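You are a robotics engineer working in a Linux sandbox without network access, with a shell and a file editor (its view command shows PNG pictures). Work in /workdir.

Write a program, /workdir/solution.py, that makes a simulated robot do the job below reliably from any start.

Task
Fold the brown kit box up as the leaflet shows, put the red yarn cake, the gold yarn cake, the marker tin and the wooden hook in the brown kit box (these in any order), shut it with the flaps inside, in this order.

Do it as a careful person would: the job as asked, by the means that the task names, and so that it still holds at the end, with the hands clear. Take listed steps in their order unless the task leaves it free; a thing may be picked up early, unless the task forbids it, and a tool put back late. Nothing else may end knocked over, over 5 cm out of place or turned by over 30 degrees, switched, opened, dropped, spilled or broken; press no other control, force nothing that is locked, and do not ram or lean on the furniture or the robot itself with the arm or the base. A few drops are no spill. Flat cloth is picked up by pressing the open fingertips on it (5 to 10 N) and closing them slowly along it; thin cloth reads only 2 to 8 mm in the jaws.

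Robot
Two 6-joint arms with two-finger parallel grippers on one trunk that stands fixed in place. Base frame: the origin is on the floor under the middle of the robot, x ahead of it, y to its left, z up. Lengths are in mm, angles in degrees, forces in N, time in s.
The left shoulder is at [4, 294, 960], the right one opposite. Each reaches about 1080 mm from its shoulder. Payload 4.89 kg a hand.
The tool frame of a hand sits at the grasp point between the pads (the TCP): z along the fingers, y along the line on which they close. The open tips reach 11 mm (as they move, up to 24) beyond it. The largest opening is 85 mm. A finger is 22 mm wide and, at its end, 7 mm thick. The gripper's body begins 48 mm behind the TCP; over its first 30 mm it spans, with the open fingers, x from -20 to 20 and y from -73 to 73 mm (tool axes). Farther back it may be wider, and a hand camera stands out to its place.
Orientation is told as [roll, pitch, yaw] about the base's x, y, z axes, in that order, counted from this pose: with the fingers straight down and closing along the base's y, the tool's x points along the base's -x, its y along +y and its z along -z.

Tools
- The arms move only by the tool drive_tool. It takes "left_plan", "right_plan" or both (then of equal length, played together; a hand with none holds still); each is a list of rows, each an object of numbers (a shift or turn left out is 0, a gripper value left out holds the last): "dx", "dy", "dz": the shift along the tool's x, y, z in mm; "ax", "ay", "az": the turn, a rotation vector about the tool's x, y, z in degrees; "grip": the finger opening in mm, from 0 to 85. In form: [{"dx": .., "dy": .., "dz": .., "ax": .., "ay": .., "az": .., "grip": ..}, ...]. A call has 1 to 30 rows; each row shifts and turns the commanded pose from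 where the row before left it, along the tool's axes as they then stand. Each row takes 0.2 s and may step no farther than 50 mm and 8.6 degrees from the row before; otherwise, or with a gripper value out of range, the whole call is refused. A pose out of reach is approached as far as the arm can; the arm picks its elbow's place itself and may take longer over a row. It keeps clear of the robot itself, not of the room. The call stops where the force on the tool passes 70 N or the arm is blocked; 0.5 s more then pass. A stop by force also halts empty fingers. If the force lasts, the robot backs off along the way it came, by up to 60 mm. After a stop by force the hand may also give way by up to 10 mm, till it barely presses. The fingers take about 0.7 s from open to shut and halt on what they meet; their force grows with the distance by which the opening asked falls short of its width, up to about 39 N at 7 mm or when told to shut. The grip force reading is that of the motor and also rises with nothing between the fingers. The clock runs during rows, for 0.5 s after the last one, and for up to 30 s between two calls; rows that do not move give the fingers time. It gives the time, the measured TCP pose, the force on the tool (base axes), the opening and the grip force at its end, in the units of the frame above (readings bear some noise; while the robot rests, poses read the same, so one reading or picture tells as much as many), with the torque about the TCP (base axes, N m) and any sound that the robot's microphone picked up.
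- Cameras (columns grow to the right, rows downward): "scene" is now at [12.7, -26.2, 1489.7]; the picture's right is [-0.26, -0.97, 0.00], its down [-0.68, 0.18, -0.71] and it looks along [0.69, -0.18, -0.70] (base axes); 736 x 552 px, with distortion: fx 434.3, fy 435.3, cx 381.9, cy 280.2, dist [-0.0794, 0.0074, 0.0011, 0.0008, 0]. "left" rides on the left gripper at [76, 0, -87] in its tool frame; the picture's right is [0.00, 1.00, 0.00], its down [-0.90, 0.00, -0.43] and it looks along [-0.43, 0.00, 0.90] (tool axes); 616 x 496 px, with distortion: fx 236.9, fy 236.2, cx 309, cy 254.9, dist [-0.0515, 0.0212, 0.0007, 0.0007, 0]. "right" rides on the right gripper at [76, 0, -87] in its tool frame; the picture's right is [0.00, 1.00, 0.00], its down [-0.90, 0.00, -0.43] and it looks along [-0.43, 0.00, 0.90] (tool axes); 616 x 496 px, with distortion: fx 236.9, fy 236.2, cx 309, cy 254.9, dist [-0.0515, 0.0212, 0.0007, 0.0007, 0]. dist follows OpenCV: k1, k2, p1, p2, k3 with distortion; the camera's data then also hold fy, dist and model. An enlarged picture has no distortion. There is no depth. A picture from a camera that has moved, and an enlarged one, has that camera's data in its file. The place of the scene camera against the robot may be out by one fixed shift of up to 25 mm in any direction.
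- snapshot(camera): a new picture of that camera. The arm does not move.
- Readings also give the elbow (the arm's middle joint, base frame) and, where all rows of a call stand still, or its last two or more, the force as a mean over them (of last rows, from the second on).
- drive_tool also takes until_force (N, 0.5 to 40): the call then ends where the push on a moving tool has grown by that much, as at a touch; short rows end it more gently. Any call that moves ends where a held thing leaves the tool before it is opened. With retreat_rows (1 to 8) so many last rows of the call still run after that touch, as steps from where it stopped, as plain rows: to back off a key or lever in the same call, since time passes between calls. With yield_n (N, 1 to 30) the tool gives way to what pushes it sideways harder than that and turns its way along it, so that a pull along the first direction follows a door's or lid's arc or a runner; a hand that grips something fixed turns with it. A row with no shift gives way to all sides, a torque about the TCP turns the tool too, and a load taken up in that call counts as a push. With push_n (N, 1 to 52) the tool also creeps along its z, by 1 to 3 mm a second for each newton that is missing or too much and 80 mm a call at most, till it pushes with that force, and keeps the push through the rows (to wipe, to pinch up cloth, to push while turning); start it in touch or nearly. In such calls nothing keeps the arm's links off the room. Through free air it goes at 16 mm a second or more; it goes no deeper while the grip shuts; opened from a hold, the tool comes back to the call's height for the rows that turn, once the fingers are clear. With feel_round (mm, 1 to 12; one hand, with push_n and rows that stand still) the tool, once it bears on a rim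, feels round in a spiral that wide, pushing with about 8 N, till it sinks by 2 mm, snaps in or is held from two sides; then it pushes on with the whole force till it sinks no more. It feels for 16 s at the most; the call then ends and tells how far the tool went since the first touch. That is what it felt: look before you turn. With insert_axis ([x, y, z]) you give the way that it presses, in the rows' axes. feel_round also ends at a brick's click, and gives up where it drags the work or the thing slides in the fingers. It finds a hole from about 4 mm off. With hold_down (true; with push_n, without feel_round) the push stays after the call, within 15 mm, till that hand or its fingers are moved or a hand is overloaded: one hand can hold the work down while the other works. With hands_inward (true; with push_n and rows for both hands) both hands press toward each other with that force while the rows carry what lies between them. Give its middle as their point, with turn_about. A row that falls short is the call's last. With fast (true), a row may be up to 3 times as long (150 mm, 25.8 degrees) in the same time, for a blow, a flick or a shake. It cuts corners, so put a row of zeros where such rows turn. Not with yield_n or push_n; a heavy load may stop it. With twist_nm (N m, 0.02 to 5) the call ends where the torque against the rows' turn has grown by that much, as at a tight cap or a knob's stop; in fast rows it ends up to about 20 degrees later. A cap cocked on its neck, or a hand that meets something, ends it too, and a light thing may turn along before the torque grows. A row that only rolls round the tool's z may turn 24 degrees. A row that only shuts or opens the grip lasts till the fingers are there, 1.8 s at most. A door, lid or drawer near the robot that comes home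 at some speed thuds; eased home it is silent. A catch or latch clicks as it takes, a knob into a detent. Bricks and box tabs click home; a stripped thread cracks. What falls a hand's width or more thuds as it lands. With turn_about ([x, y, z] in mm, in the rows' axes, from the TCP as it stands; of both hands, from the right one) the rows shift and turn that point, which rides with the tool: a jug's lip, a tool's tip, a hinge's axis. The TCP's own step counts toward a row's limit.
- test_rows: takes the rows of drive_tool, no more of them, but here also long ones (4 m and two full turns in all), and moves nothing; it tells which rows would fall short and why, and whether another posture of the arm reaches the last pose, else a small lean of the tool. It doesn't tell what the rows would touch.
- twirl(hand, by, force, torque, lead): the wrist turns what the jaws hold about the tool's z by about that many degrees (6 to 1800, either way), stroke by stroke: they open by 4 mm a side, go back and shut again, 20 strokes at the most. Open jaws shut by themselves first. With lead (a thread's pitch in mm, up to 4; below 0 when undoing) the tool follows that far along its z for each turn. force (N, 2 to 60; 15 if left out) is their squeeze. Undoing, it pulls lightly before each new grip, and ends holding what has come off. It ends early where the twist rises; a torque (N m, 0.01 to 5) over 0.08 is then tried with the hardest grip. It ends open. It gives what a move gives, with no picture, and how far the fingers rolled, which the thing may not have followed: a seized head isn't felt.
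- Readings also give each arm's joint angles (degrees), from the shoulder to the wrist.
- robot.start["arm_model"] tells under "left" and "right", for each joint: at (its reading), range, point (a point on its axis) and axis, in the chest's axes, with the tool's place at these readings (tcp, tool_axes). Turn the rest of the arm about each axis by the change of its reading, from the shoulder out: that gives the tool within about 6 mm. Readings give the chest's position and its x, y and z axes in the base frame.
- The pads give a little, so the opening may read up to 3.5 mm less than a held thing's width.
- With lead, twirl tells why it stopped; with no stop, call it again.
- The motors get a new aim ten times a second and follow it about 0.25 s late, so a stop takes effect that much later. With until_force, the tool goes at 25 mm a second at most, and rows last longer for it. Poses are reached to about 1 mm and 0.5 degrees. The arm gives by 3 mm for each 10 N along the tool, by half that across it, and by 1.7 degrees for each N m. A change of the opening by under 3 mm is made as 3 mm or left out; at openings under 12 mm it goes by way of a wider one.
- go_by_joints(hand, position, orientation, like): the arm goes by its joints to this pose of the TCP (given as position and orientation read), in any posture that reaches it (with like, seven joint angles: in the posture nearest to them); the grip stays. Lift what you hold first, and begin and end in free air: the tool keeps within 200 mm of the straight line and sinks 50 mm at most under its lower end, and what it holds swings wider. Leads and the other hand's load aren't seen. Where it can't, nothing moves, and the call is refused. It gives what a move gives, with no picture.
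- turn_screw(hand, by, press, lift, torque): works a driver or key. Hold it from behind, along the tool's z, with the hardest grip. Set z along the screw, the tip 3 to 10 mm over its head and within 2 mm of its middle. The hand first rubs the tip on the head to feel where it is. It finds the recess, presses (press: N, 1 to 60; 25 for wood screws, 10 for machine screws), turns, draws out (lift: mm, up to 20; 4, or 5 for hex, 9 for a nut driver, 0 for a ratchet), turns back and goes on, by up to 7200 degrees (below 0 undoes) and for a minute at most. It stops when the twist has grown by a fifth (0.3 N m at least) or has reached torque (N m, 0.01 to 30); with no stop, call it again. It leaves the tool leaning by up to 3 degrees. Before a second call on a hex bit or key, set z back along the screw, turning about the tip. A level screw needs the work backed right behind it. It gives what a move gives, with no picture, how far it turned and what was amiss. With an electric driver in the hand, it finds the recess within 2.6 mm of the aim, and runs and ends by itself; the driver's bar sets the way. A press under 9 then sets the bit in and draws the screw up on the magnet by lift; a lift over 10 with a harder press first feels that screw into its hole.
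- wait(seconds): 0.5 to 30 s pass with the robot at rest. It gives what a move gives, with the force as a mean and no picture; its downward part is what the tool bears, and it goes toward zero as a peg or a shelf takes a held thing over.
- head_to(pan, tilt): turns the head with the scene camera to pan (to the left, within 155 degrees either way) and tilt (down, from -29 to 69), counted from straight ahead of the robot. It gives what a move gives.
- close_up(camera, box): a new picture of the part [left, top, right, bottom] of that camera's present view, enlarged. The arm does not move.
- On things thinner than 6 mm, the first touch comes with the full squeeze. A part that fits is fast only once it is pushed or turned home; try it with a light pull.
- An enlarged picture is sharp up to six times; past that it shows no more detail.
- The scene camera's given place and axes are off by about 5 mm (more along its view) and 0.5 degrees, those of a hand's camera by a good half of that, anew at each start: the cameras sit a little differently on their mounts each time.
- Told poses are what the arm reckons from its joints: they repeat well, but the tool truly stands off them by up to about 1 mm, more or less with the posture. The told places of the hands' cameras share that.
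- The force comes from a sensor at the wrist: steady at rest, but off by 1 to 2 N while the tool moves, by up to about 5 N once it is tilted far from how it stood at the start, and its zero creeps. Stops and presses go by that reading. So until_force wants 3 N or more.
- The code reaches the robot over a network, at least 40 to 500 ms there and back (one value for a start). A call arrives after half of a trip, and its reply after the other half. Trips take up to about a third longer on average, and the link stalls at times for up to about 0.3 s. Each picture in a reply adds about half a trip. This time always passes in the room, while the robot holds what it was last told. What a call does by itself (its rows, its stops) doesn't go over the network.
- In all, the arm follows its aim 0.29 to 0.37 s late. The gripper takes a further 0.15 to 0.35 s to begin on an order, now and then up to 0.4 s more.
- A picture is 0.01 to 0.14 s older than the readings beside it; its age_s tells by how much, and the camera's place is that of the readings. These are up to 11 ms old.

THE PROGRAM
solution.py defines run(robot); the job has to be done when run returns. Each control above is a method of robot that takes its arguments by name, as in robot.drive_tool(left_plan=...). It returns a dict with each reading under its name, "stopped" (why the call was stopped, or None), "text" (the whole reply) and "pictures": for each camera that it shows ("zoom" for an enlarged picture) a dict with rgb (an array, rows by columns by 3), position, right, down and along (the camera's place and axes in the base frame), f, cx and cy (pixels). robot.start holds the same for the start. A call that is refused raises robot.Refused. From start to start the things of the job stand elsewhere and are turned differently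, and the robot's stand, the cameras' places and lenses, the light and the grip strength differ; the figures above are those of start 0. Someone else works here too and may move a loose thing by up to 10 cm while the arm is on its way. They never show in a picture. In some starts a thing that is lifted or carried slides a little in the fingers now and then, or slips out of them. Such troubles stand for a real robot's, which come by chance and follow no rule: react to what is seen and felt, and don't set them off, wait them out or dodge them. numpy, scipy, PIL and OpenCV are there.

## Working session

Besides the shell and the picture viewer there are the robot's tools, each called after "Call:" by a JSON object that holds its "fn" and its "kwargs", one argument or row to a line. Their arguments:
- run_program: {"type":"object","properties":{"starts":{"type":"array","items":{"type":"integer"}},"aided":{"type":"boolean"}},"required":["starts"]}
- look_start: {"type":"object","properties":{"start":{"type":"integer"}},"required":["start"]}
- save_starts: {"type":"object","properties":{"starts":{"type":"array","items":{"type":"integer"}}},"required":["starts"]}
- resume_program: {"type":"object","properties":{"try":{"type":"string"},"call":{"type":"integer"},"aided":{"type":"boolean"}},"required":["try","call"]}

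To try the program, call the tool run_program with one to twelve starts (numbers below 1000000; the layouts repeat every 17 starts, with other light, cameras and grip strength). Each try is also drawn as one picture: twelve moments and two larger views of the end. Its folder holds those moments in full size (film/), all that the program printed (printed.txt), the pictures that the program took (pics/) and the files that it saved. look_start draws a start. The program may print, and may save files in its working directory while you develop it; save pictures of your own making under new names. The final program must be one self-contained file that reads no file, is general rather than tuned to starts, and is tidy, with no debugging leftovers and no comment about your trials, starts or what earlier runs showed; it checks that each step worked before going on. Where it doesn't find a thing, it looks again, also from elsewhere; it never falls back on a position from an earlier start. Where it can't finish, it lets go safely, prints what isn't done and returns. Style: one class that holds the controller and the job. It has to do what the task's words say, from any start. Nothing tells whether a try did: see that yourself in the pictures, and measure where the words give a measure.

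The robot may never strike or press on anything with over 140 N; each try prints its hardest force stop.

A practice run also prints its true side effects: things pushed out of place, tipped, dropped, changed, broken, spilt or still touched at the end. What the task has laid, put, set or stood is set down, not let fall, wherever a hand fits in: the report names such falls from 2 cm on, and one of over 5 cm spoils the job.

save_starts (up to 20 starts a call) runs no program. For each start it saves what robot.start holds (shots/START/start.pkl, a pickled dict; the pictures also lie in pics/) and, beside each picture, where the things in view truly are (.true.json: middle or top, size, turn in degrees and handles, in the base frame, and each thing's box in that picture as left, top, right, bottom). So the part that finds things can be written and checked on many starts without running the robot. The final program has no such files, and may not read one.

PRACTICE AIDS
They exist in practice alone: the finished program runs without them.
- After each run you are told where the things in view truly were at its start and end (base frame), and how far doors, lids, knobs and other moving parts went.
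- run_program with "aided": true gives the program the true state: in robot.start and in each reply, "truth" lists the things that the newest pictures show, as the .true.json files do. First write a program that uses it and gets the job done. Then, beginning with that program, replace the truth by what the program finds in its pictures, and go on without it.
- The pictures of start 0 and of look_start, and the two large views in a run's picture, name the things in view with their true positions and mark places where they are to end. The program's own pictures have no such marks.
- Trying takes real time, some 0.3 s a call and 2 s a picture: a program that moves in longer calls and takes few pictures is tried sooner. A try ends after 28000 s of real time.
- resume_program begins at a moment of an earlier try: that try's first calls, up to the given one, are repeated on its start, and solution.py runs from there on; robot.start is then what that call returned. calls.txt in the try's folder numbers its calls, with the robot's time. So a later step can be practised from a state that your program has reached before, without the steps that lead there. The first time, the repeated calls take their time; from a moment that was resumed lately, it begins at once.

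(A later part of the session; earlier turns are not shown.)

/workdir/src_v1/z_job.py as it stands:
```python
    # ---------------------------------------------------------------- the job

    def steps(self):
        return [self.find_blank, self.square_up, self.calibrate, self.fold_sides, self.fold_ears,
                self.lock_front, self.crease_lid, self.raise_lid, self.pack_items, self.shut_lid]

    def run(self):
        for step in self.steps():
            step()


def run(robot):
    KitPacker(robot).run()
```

```bash
cd /workdir; wc -l src/*; ls
```

```text
  136 src/a_head.py
  154 src/b_motion.py
  222 src/c_vision.py
  332 src/d_fold.py
  242 src/e_pack.py
   48 src/f_shut.py
   55 src/z_job.py
 1189 total
__pycache__
dev
geo.py
lg
mk
pics
pr
runs
sheet
shots
show_truth.py
sm
solution.py
src
src_v1
start0
```

```bash
cd /workdir; ./pr 60_13 | grep -B25 -A10 SETBACK | cut -c1-220 | head -90; echo ------; ./pr 60_16 | grep -B15 -A10 SETBACK | cut -c1-220 | head -60
```

```text
runs/060_start13
== find_blank call 0 t=0 
1 rest<find_blank L[399.6 480. 235.2] F[-0.1 0. -0.4]
2 rest<find_blank R[329.9 -560.1 235.9] F[0.4 0.4 -0.2]
3 find_blank<attempt head_to
4 find_blank<attempt wait L[-0.4 -0.5 -0.1] R[0.4 0.4 -0.2]
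5 picture<find_blank snapshot
 FIT 0.85 place[724.4 -156.8 33.1] moved[-15.6 3.2 1.1] err[16.4 11.2 0.1] scene[0. 0.9 1. -0.4 0.1 -0.1]
6 picture<close_up close_up
 FIT 0.96 place[727.3 -159.4 33.1] moved[2.9 -2.6 0.] err[19.3 8.6 0.1] scene[-0. 3.6 3.7 -0.1 0.2 -0.2]
== square_up call 6 t=7 
7 picture<close_up close_up
 FIT 0.96 place[727.3 -159.5 33.1] moved[-0. -0. -0.] err[19.3 8.5 0.1]
8 approach<touch_down L[1.6 190.8 87.9] F[0.1 0.4 0.]
9 settle<approach L[2.2 191.5 11.7] F[-0.4 0.5 0.2]
10 settle<approach L[-0.2 190.1 15.1] F[0.2 0.6 -0.4]
11 touch_down<slide_blank L[-0.2 190.2 2.7] F[-0.3 0.2 0.4] STOP touch
12 approach<touch_down R[-0.5 -150.1 91.1] F[0.7 0.3 -0.4]
13 settle<approach R[-0.2 -150.2 15.3] F[0.3 1. 0.4]
14 settle<approach R[0. -150.2 15.4] F[0.7 0.7 -0.2]
15 touch_down<slide_blank R[-0.4 -150.2 3.6] F[0.7 0.4 0.7] STOP touch
16 slide_blank<square_up L[-48.5 71.7 2.5] F[-1.3 0.7 3.4] R[99. -229. 3.2] F[0.2 2.5 3.5] STOP stopped in row 14 (left hand): the force on the tool passed its limit 
SETBACK an arm was stopped (stopped in row 14 (left hand): the force on the tool passed its limit at 70 N (the readings are from after the stop); the commanded pose is now the measured one)
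17 back_off<attempt L[-49.5 70.8 32.3] F[-0. 0.2 -0.5]
18 rest<back_off L[-294.2 453.3 235.5] F[0.3 -0.1 0.]
19 back_off<attempt R[99. -230.6 32.1] F[-0.6 -0. -0.4]
20 rest<back_off R[-344.5 -587.3 235.5] F[0.5 1.3 0.]
21 picture<close_up close_up
 FIT 0.02 place[691.3 15.4 -4.3] moved[5.8 -5.2 -3.3] err[-13.7 120.4 -31.3]
22 picture<locate snapshot
23 picture<close_up close_up
 FIT 0.95 place[724.9 -96.6 27.4] moved[-0.1 -1.6 0.4] err[19.9 8.4 0.4]
24 approach<touch_down L[-1.1 189.4 90.1] F[-0.3 0.5 0.4]
------
294 picture<close_up close_up
 FIT 0.48 place[669.7 107.9 -1.3] moved[0.3 -0.4 -0.2] err[-0.3 -1.1 -0.3]
 FIT 0.93 place[669.6 108.2 -1.] moved[0.1 -0.1 0.1] err[-0.4 -0.8 -0.]
 FOLDS {'front wall': 90, 'inner wall': 90, 'back wall': 43, 'lid': 4}
== wooden call 294 t=618 LS=88 LF=90 LB=92 RS=88 RF=90 RB=91 IW=89 WT=91 FW=89 FL=61 LW=99 RW=98 LID=6 BW=42
295 picture<close_up close_up
 SPOT scene wooden hook 
296 table_views<find_item R[3.9 -181.3 207.8] F[-0.4 0.6 -0.3] g85
297 table_views<find_item wait L[1.1 0.9 -0.3] R[-0.4 0.3 -0.5]
298 picture<table_views snapshot
 SPOT right wooden hook 
299 table_views<find_item R[8.2 -531.3 208.3] F[-0.5 1.4 -0.1] g85
300 table_views<find_item wait L[1. 0.7 -0.3] R[-0.4 1.6 -0.1]
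301 picture<table_views snapshot
 SPOT right wooden hook 
SETBACK the wooden hook was not found
302 back_off<attempt R[7.8 -530.7 237.9] F[-0.7 0.1 -0.6] g85
303 rest<back_off R[-327.6 -673.1 236.4] F[0.6 0.6 -1.]
304 picture<close_up close_up
 SPOT scene wooden hook 
305 table_views<find_item R[-0.1 -179.5 209.9] F[-0.1 0.5 -0.6] g85
306 table_views<find_item wait L[1. 0.5 0.4] R[-0.3 0.8 -0.6]
307 picture<table_views snapshot
 SPOT right wooden hook 
308 table_views<find_item R[7.6 -528.9 210.4] F[0.4 0.7 0.4] g85
309 table_views<find_item wait L[1.2 0.5 0.5] R[0.3 0.5 0.4]
```

```bash
cd /workdir; cat src/a_head.py src/b_motion.py src/z_job.py
```

```text
"""Folds the kit box, packs the crochet kit into it and shuts it.

Lengths are in mm, angles in degrees and forces in N. Most poses are given in the box frame: its
origin is on the table under the middle of the box's floor, u runs across the blank away from the
robot, v runs along the blank towards the lid, and z is up.
"""
import math
from collections import namedtuple
from contextlib import suppress
from functools import partial

import cv2
import numpy as np
from scipy.spatial.transform import Rotation

HANDS = ('left', 'right')
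U, V, Z = np.eye(3)
SIDES = {'near': -1, 'far': 1}
CARD = 3.0
WALL = 54.0
TABLE_THICKNESS = 32.0
PAD_WIDTH, PAD_DEPTH = 22.0, 6.5
GIVE = 0.4
RESTING = {'left': (400, 480, 1000), 'right': (330, -560, 1000)}
RIGHT_ARM_BASE, UPRIGHT_REACH = (60, -420), 870

# tint: log(red/green) and log(blue/green), less the table's. length: of the part that is gripped.
# hold: the fingertips' height over its foot. slot: where it goes in the box. smooth: it slides on card.
Item = namedtuple('Item', 'tint length width height hold slot smooth')
ITEMS = {
    'wooden hook': Item((0.40, -0.31), 85, 16, 16, 2.5, (0, 47), True),
    'red yarn cake': Item((1.82, 0.19), 47, 47, 32, 12, (-56, -6), False),
    'gold yarn cake': Item((0.29, -0.76), 47, 47, 32, 12, (56, -6), False),
    'marker tin': Item((-0.65, -0.10), 42, 42, 19, 4, (0, -6), True),
}
HOOK_SHANK = 52
# foot: the point under a thing's middle. grasp: under where it is gripped. heading: None if it is round.
Sighting = namedtuple('Sighting', 'view foot grasp heading')
OTHER_TINTS = {'table': (0, 0), 'card': (0.46, -0.60), 'shaded card': (0.58, -0.85)}

# The angles at which the creases come to rest.
FRONT_RAISED = {'front wall': 38}
FRONT_SPRUNG = {'front wall': 52, 'wall top': 40, 'inner wall': 65}
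FRONT_LOCKED = {'front wall': 90, 'wall top': 90, 'inner wall': 90, 'near side': 90, 'far side': 90}
LID_RAISED = {'back wall': 43, 'lid': 4}
LID_SHUT = {'back wall': 88, 'lid': 92, 'flap': 88}
LID_AJAR = [{'back wall': back, 'lid': lid, 'flap': flap}
            for back, lid, flap in ((87, 86, 85), (84, 80, 75), (70, 68, 62), (53, 57, 62), (53, 35, 62))]
TRIES = 6


def vec(*values):
    return np.array(values, float)


def turn(axis, degrees):
    return Rotation.from_rotvec(np.asarray(axis, float) * math.radians(degrees)).as_matrix()


def cos_sin(degrees):
    return math.cos(math.radians(degrees)), math.sin(math.radians(degrees))


def attitude(yaw=0, lean=0, towards=V):
    """Tool axes with the fingers down, rolled by yaw, and the wrist leant towards a direction."""
    return turn(np.cross(Z, towards), lean) @ turn(Z, yaw) @ np.diag([-1.0, 1.0, -1.0])


def fingertip(opening=0, x=0, y=0):
    """A point level with the fingertips, in the tool frame."""
    return vec(x, y, np.interp(opening, (0, 20, 40, 60, 85), (24, 23.5, 21.5, 18, 11)))


def fill(mask, cells, value):
    """Sets a mask within the hull of some (row, column) places."""
    cv2.fillConvexPoly(mask, cv2.convexHull(np.round(cells[:, ::-1]).astype(np.int32)), value)


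def blank_panels():
    """name: (parent, a point of the crease, the way out from it, convex outline), lying flat."""
    def band(start, end, start_half, end_half):
        return [(-start_half, start), (start_half, start), (end_half, end), (-end_half, end)]

    def mirrored(outline, su, sv=1):
        return [(su * u, sv * v) for u, v in outline]

    side = [(96.5, -75), (148, -75), (148, 75), (96.5, 75)]
    ear = [(99, 75), (146.5, 75), (146.5, 113), (137, 133), (99, 133)]
    tab = [(34, -184.2), (70, -184.2), (68, -187.3), (36, -187.3)]
    wing = [(92, 134), (101, 136), (109, 141.5), (119, 152), (128, 166), (136.5, 182),
            (136.5, 249), (92, 265)]
    panels = {
        'floor': (None, (0, 0), V, band(-76.5, 76.5, 96.5, 96.5)),
        'front wall': ('floor', (0, -76.5), -V, band(-76.5, -127.5, 97, 97)),
        'wall top': ('front wall', (0, -127.5), -V, band(-127.5, -134.5, 94.5, 94.5)),
        'inner wall': ('wall top', (0, -134.5), -V, band(-134.5, -184.2, 94.5, 92)),
        'back wall': ('floor', (0, 76.5), V, band(76.5, 127.5, 97, 97)),
        'lid': ('back wall', (0, 127.5), V, band(127.5, 270.5, 92.5, 92.5)),
        'flap': ('lid', (0, 270.5), V, band(270.5, 314, 88, 77)),
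    }
    for name, su in SIDES.items():
        panels[f'{name} side'] = ('floor', (su * 96.5, 0), su * U, mirrored(side, su))
        panels[f'{name} wing'] = ('lid', (su * 92, 215), su * U, mirrored(wing, su))
        panels[f'{name} tab'] = ('inner wall', (0, -184.2), -V, mirrored(tab, su))
        for end, sv in (('front', -1), ('back', 1)):
            panels[f'{name} {end} ear'] = (f'{name} side', (0, sv * 73.3), sv * V,
                                           mirrored(ear, su, sv))
    return panels


PANELS = blank_panels()


class Setback(Exception):
    """A step could not be done."""


class KitPacker:
    def __init__(self, robot):
        self.robot = robot
        self.reading = robot.start
        self.aim = {hand: self.measured(hand) for hand in HANDS}
        self.opening = {hand: self.width(hand) for hand in HANDS}
        self.pinning = set()
        self.place = np.zeros(3)
        self.folds = {}
        self.guesses = []
        self.table_z = 740.0
        self.table_corner = None
        self.camera_fix = {camera: np.zeros(6) for camera in ('scene',) + HANDS}
        self.table_tint = {camera: np.zeros(2) for camera in self.camera_fix}
        self.overview = None
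        self.sounds = ''
        self.holding = False
        self.lifted = set()

    # ---------------------------------------------------------------- arms

    def call(self, control, **arguments):
        reply = getattr(self.robot, control)(**arguments)
        if 'left_position' in reply:
            self.reading = reply
        self.sounds += str(reply.get('heard') or '')
        return reply

    def measured(self, hand):
        tilt = Rotation.from_euler('xyz', self.reading[f'{hand}_orientation'], degrees=True)
        return vec(*self.reading[f'{hand}_position']), tilt.as_matrix() @ attitude()

    def width(self, hand):
        return float(np.clip(self.reading[f'{hand}_grip_width'], 0, 85))

    def force(self, hand):
        """The force on a tool, in the box frame."""
        return vec(*self.reading[f'{hand}_contact_force']) @ self.frame

    def steady_force(self, hand, seconds):
        self.call('wait', seconds=seconds)
        return self.force(hand)

    def where(self, hand, point):
        """Where a point of the tool is, in the box frame."""
        position, axes = self.measured(hand)
        return self.to_box(position + axes @ point)

    def pose(self, at, axes, point=None, opening=0):
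        """The TCP pose that puts a point of the tool (else its tip) at a point of the box frame."""
        axes = self.frame @ axes
        return self.to_base(at) - axes @ (fingertip(opening) if point is None else point), axes, opening

    def shifted(self, hand, shift):
        position, axes = self.aim[hand]
        return position + self.frame @ shift, axes, self.opening[hand]

    def plan(self, ways, step, swing):
        """Cuts the hands' ways into equally many poses that are no more than a row apart."""
        poses, last = {hand: [] for hand in ways}, dict(self.aim)
        for goals in zip(*ways.values()):
            legs = {hand: (goal[0] - last[hand][0], Rotation.from_matrix(last[hand][1].T @ goal[1]).as_rotvec(True))
                    for hand, goal in zip(ways, goals)}
            count = math.ceil(max(max(np.linalg.norm(shift) / step, np.linalg.norm(spin) / swing, 0.5)
                                  for shift, spin in legs.values()) - 1e-6)
            for hand, goal in zip(ways, goals):
                (position, axes), (shift, spin) = last[hand][:2], legs[hand]
                poses[hand] += [(position + shift * k / count, axes @ turn(spin, k / count), goal[2])
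                                for k in range(1, count + 1)]
                last[hand] = goal
        return poses

    def rows(self, hand, poses):
        rows = []
        for position, axes, opening in poses:
            last_position, last_axes = self.aim[hand]
            spin = Rotation.from_matrix(last_axes.T @ axes).as_rotvec(True)
            row = dict(zip(('dx', 'dy', 'dz', 'ax', 'ay', 'az'),
                           map(float, (*(position - last_position) @ last_axes, *spin))))
            if opening != self.opening[hand]:
                row['grip'] = float(opening)
            self.aim[hand], self.opening[hand] = (position, axes), opening
            rows.append(row)
        return rows

    def drive(self, ways, step=30, swing=7, **options):
        """Moves the hands through their poses together. Returns why it stopped early, if it did."""
        self.pinning -= set(ways)
        poses = self.plan(ways, step, swing)
        for first in range(0, len(next(iter(poses.values()))), 30):
            openings = dict(self.opening)
            plans = {f'{hand}_plan': self.rows(hand, poses[hand][first:first + 30]) for hand in ways}
            stopped = self.call('drive_tool', **plans, **options)['stopped']
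            if stopped:
                self.aim.update({hand: self.measured(hand) for hand in HANDS if hand not in self.pinning})
                self.opening.update({hand: self.width(hand) for hand in ways if self.opening[hand] != openings[hand]})
                if 'as much as was asked' in stopped:
                    return 'touch'
                if 'left the tool' in stopped:
                    return 'slip'
                raise Setback(f'an arm was stopped ({stopped})')
            if 'push_n' in options:
                for hand in ways:
                    position, axes = self.measured(hand)
                    self.aim[hand] = position - GIVE * self.frame @ self.force(hand), axes
        return None

    def move(self, hand, *poses, **options):
        return self.drive({hand: poses}, **options)

    def follow(self, hand, *poses, **options):
        """Goes through poses while the box is between some fingers. That counts as a grip, and the
        robot halts whenever one of them comes off the card; such halts mean nothing here."""
        for pose in poses:
            for _ in range(4):
                if self.move(hand, pose, **options) != 'slip':
                    break

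    def grip(self, hand, opening):
        self.move(hand, *[(*self.aim[hand], opening)] * 2)

    def push(self, hand, way, force, shifts, **options):
        """Keeps pushing along a direction of the box frame while the hand makes the shifts."""
        axis = (self.frame @ way) @ self.aim[hand][1]
        poses = [self.shifted(hand, shift) for shift in np.cumsum(shifts, 0)]
        self.move(hand, *poses, push_n=force, insert_axis=[float(x) for x in axis], **options)

    def settle(self, hand, pose):
        """Goes to a pose in free air and takes out what the arm misses it by."""
        self.move(hand, pose, pose)
        self.aim[hand] = self.measured(hand)
        if np.linalg.norm(self.aim[hand][0] - pose[0]) > 12:
            raise Setback(f'the {hand} arm cannot reach a pose')
        self.move(hand, pose)

    def over(self, hand, pose, height):
        """The way to above a pose, with the TCP at least so high over the table."""
        start = (*self.aim[hand], self.opening[hand])
        way = [(position + Z * max(self.table_z + height - position[2], 0), axes, opening)
               for position, axes, opening in (start, pose)]
        if start[1][:, 0] @ pose[1][:, 0] < -0.4:
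            way.insert(1, ((way[0][0] + way[1][0]) / 2, self.frame @ attitude(), pose[2]))
        return way

    def approach(self, hand, pose, height=115):
        self.move(hand, *self.over(hand, pose, height))
        self.settle(hand, pose)

    def at_rest(self, hand):
        return np.linalg.norm(self.aim[hand][0] - RESTING[hand]) < 20

    def rest(self, *hands):
        """Takes hands out of the way and out of the scene camera's view."""
        for hand in hands:
            if not self.at_rest(hand):
                self.move(hand, *self.over(hand, (vec(*RESTING[hand]), attitude(), 0), 170), step=45, swing=8)
                self.aim[hand] = self.measured(hand)

    def touch_down(self, hand, at, axes, point=None, opening=0, doubt=7):
        """Lowers a point of the tool onto a surface expected at a point. Returns its true height."""
        self.approach(hand, self.pose(at + doubt * Z, axes, point, opening))
        if self.move(hand, self.pose(at - doubt * Z, axes, point, opening), step=2.5, until_force=3) != 'touch':
            raise Setback('a finger found nothing to touch')
        return self.where(hand, fingertip(opening) if point is None else point)[2]

    def pin(self, hand, at, axes, force, point):
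        """Holds the card down on the table until this hand is moved again."""
        height = self.touch_down(hand, at, axes, point)
        against_sag = -U * force / 36
        self.push(hand, -Z, force, [0 * U] * 3 + [against_sag] * 3 + [0 * U], hold_down=True)
        if self.where(hand, point)[2] < height - 10:
            raise Setback('a finger slid off the box')
        self.pinning.add(hand)

    # ---------------------------------------------------------------- the job

    def steps(self):
        return {
            'find the flat box': self.find_blank,
            'slide it into reach': partial(self.square_up, slack=0),
            'measure it': self.calibrate,
            'fold the sides up': self.fold_sides,
            'fold the back ears in': self.fold_back_ears,
            'fold the front ears in': self.fold_front_ears,
            'roll and lock the front wall': self.lock_front,
            'crease the flap and the wings': self.crease_lid,
            'raise the back wall and the lid': self.raise_lid,
            **{f'put the {name} in': partial(self.pack, name) for name in ITEMS},
            'shut the lid with the flaps inside': self.shut_lid,
        }

    def back_off(self):
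        """Sets down what is carried, lets go of the box and takes both hands clear."""
        self.pinning.clear()
        self.aim = {hand: self.measured(hand) for hand in HANDS}
        if self.holding:
            self.set_aside()
        for hand in HANDS:
            if self.width(hand) > self.opening[hand] + 2:
                self.grip(hand, min(self.width(hand) + 15, 85))
            if not self.at_rest(hand):
                self.follow(hand, self.shifted(hand, 30 * Z))
                self.rest(hand)

    def attempt(self, step):
        """Tries a step until it has worked. Returns what stood in the way if it never did."""
        for _ in range(TRIES):
            try:
                step()
                return None
            except (Setback, self.robot.Refused) as setback:
                reason = str(setback)
            with suppress(Setback, self.robot.Refused):
                self.back_off()
        return reason

    def run(self):
        steps = self.steps()
        for done, step in enumerate(steps.values()):
            reason = self.attempt(step)
            if reason:
                print(f'Stopped, as {reason}. Not done: {"; ".join(list(steps)[done:])}.')
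                return
        print('The box is folded, packed and shut.')


def run(robot):
    KitPacker(robot).run()
```

```bash
cd /workdir; cat src/c_vision.py
```

```text
    # ---------------------------------------------------------------- cameras

    def picture(self, camera, box=None):
        if box is None:
            return self.as_view(camera, self.call('snapshot', camera=camera)['pictures'][camera])
        return self.as_view(camera, self.call('close_up', camera=camera, box=box)['pictures']['zoom'])

    @staticmethod
    def as_view(camera, shot):
        """A picture as log colour ratios, which shade hardly changes, with its camera's data."""
        logs = np.log(cv2.GaussianBlur(shot['rgb'].astype(np.float32), (0, 0), 0.7) + 4)
        return {'camera': camera, 'light': logs[..., 1].copy(), 'tints': logs[..., ::2] - logs[..., 1:2],
                'warmth': logs[..., 0] - logs[..., 2],
                'position': np.asarray(shot['position'], float),
                'axes': np.column_stack([shot['right'], shot['down'], shot['along']]),
                'focal': vec(shot['f'], shot.get('fy', shot['f'])),
                'centre': vec(shot['cx'], shot['cy']), 'dist': shot.get('dist', np.zeros(5))}

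    def close_up(self, points, margin):
        """The scene camera's enlarged view of some points of the base frame."""
        rows, columns = self.overview['warmth'].shape
        size = vec(columns, rows)
        seen = self.pixels(self.overview, self.rays(self.overview, points))
        low, high = seen.min(0) - margin, seen.max(0) + margin
        half = size / 2 * np.clip(((high - low) / size).max(), 1 / 6, 1)
        middle = np.clip((low + high) / 2, half, size - half)
        return self.picture('scene', [round(x) for x in (*(middle - half), *(middle + half))])

    def camera_pose(self, view):
        fix = self.camera_fix[view['camera']]
        return view['position'] + view['axes'] @ fix[:3], view['axes'] @ turn(fix[3:], 1)

    def rays(self, view, points):
        position, axes = self.camera_pose(view)
        local = (points - position) @ axes
        return local[..., :2] / np.maximum(local[..., 2:], 1)

    @staticmethod
    def pixels(view, rays):
        k1, k2, p1, p2 = view['dist'][:4]
        a, b = rays[..., 0], rays[..., 1]
        r2 = a * a + b * b
        radial = 1 + k1 * r2 + k2 * r2 * r2
        bent = np.stack([a * radial + 2 * p1 * a * b + p2 * (r2 + 2 * a * a),
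                         b * radial + p1 * (r2 + 2 * b * b) + 2 * p2 * a * b], -1)
        return view['centre'] + view['focal'] * bent

    def sample(self, view, layer, rays):
        """Values of a picture's layer along a grid of rays; NaN outside the picture."""
        at = self.pixels(view, rays).astype(np.float32)
        return cv2.remap(view[layer], at, None, cv2.INTER_LINEAR, borderValue=(np.nan,) * 3)

    def cast(self, view, points, height=0.0):
        """Where points of the base frame seem to lie on a level plane, in x and y."""
        eye = self.camera_pose(view)[0]
        return (eye + (points - eye) * (eye[2] - self.table_z - height) / (eye[2] - points[:, 2:]))[:, :2]

    def plan_view(self, view, layer, low, high, pitch, height=0.0):
        """The picture laid on a level plane, rows along x and columns along y, and its points."""
        x, y = np.meshgrid(*(np.arange(a, b, pitch) for a, b in zip(low, high)), indexing='ij')
        points = np.stack([x, y, np.full_like(x, self.table_z + height, float)], -1)
        return self.sample(view, layer, self.rays(view, points)), points

    # ---------------------------------------------------------------- the box in the pictures

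    @property
    def frame(self):
        return turn(Z, self.place[2])

    def to_base(self, points):
        return np.asarray(points, float) @ self.frame.T + vec(*self.place[:2], self.table_z)

    def to_box(self, points):
        return (points - vec(*self.place[:2], self.table_z)) @ self.frame

    def shape(self, **changed):
        """The corners of each panel in the box frame, folded as the box is believed to be."""
        folds = {**self.folds, **changed}
        placed, corners = {None: (np.eye(3), np.zeros(3))}, {}
        for name, (parent, crease, out, outline) in PANELS.items():
            pivot = vec(*crease, CARD / 2)
            fold = turn(np.cross(out, Z), folds.get(name, 0))
            axes, shift = placed[parent]
            placed[name] = axes @ fold, axes @ (pivot - fold @ pivot) + shift
            flat = np.array([(u, v, z) for z in (0, CARD) for u, v in outline])
            corners[name] = flat @ placed[name][0].T + placed[name][1]
        return corners

    def outline(self, view):
        """Points along the box's silhouette, with their outward normals in the picture."""
        hulls, points, normals = [], [], []
        for corners in self.shape().values():
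            rays = self.rays(view, self.to_base(corners))
            order = cv2.convexHull(rays.astype(np.float32), returnPoints=False).ravel()
            along = rays[np.roll(order, -1)] - rays[order]
            out = along[:, ::-1] * (1, -1) / np.linalg.norm(along, axis=1, keepdims=True)
            hulls.append((out, (out * rays[order]).sum(1)))
            for a, b, normal in zip(corners[order], corners[np.roll(order, -1)], out):
                count = int(np.linalg.norm(b - a) / 4)
                points += [a + (b - a) * k / count for k in range(1, count)]
                normals += [normal] * max(count - 1, 0)
        points, normals = np.array(points), np.array(normals)
        world = self.to_base(points)
        depths = np.linalg.norm(world - view['position'], axis=1)
        rays = self.rays(view, world)
        clear = np.ones(len(points), bool)
        for gap in (0.2, 4):
            beside = rays + normals * (gap / depths)[:, None]
            for out, level in hulls:
                clear &= (beside @ out.T > level).any(1)
        return points[clear], normals[clear], depths[clear]

    def find_edges(self, view, reach):
        """Where the card ends, near each point of the silhouette, and what share of them was found."""
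        points, normals, depths = self.outline(view)
        rays = self.rays(view, self.to_base(points))
        pixel = 1 / view['focal'][0]
        half = math.ceil(2 * reach / depths.min() / pixel) + 5
        offsets = np.arange(-half, half + 1) * pixel / 2
        profiles = self.sample(view, 'warmth', rays[:, None] + offsets[:, None] * normals[:, None])
        weights = vec(1, 2, 2, 1, 0, -1, -2, -2, -1) / 6
        drops = np.nan_to_num(np.lib.stride_tricks.sliding_window_view(profiles, 9, 1) @ weights)
        best = drops.argmax(1)
        rows = np.arange(len(best))
        before, peak, after = (drops[rows, np.clip(best + k, 0, drops.shape[1] - 1)] for k in (-1, 0, 1))
        found = (peak > 0.09) & (peak > before) & (peak > after)
        shift = offsets[best + 4] + (after - before) / np.maximum(2 * peak - before - after, 1e-6) * pixel / 4
        levels = (rays * normals).sum(1) + shift
        return points[found], normals[found], depths[found], levels[found], len(points)

    def fit(self, views, reaches, cameras=()):
        """Shifts the box, and the named cameras, until its silhouette lies on the edges in the
        views. Returns the share of the silhouette that then agrees with them."""
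        spreads = [np.repeat((15, 0.5) if name == 'scene' else (3, 0.3), 3) for name in cameras]
        stiffness = np.concatenate([np.zeros(3)] + [1 / spread ** 2 for spread in spreads])
        values = np.concatenate([self.place] + [self.camera_fix[name] for name in cameras])

        def misfit(trial):
            self.place = trial[:3].copy()
            for k, name in enumerate(cameras):
                self.camera_fix[name] = trial[3 + 6 * k:9 + 6 * k].copy()
            return np.concatenate([((self.rays(view, self.to_base(points)) * normals).sum(1) - levels) * depths
                                   for view, (points, normals, depths, levels, _) in zip(views, edges)])

        for reach in reaches:
            edges = [self.find_edges(view, reach) for view in views]
            slopes = np.column_stack([(misfit(values + step) - misfit(values - step)) / 0.02
                                      for step in 0.01 * np.eye(len(values))])
            for scale in (reach, reach / 2, reach / 4, reach / 6, reach / 6):
                errors = misfit(values)
                weighted = slopes.T / (1 + (errors / scale) ** 2) ** 2
                values = values - np.linalg.solve(weighted @ slopes + np.diag(stiffness + 1e-3),
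                                                  weighted @ errors + stiffness * values)
            errors = misfit(values)
        return (np.abs(errors) < 1.5).sum() / sum(edge[4] for edge in edges)

    def search(self, view, yaws):
        """Puts the box where its silhouette best parts warm card from the cooler table."""
        pitch, half = 5, 75
        warmth, points = self.plan_view(view, 'warmth', (100, -1000), (1500, 850), pitch)
        warmth = np.nan_to_num(warmth, nan=float(np.nanmedian(warmth)))
        middle, shape, best = self.to_base(0 * U), self.shape(), -np.inf
        for yaw in yaws:
            mask = np.zeros((2 * half + 1,) * 2, np.uint8)
            for corners in shape.values():
                fill(mask, (self.cast(view, middle + corners @ turn(Z, yaw).T) - middle[:2]) / pitch + half, 1)
            inner = mask - cv2.erode(mask, None, iterations=4)
            outer = cv2.dilate(mask, None, iterations=4) - mask
            template = (inner / inner.sum() - outer / outer.sum()).astype(np.float32)
            _, score, _, (column, row) = cv2.minMaxLoc(cv2.matchTemplate(warmth, template, cv2.TM_CCORR))
            if score > best:
                best, self.place = score, vec(*points[row + half, column + half, :2], yaw)

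    def box_view(self):
        corners = [panel for guess in [{}] + self.guesses for panel in self.shape(**guess).values()]
        return self.close_up(self.to_base(np.vstack(corners)), 10)

    def locate(self):
        """Measures where the box is now, and sees which of the guessed folds it has, if any.
        Searches the whole table if it is not where it was."""
        self.rest(*(hand for hand in HANDS if hand not in self.pinning and not (hand == 'right' and self.holding)))
        known, expected, fits = self.folds, self.place, []
        for searching in (False, True):
            view = self.picture('scene') if searching else self.box_view()
            for guess in [{}] + self.guesses:
                self.folds, self.place = {**known, **guess}, expected
                if searching:
                    self.search(view, expected[2] + np.arange(-48, 49, 4))
                    share = self.fit([self.box_view()], (20, 10, 5, 3))
                else:
                    share = self.fit([view], (12, 6, 3))
                fits.append((share, self.folds, self.place))
            share, self.folds, self.place = max(fits, key=lambda fit: fit[0])
            if share > 0.4 and (searching or np.linalg.norm(self.place - expected) < 10):
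                self.guesses = []
                return
        self.folds, self.place = known, expected
        raise Setback('the box cannot be seen clearly')

    def find_table_corner(self, view):
        """The x of the table's front edge and the y of its left edge: the straight lines round the
        flat box along which the colour turns most from warm to cool. None if either is unclear."""
        pitch, (x, y) = 2, self.place[:2]
        warmth, points = self.plan_view(view, 'warmth', (x - 420, y - 450), (x + 300, y + 700), pitch)
        card = np.zeros(warmth.shape, np.uint8)
        for corners in self.shape().values():
            fill(card, (self.to_base(corners) - points[0, 0])[:, :2] / pitch, 1)
        warmth[cv2.dilate(card, None, iterations=6) > 0] = np.nan

        def edge(strip, places):
            steps = np.nan_to_num(np.clip(strip[:-4] - strip[4:], -0.3, 0.3)).mean(1)
            steps = np.convolve(steps, np.ones(3) / 3, 'same')
            return places[steps.argmax() + 2] if steps.max() > 0.06 else None

        xs, ys = points[:, 0, 0], points[0, :, 1]
        skirt = edge(warmth[xs < x][:, ys < y + 300], xs[xs < x])
        if skirt is None:
            return None
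        left = edge(-warmth[(xs > skirt + 30) & (xs < skirt + 400)].T[ys > y], ys[ys > y])
        eye = self.camera_pose(view)[0]
        return None if left is None else vec(skirt + (skirt - eye[0]) * TABLE_THICKNESS / (eye[2] - self.table_z), left)
```

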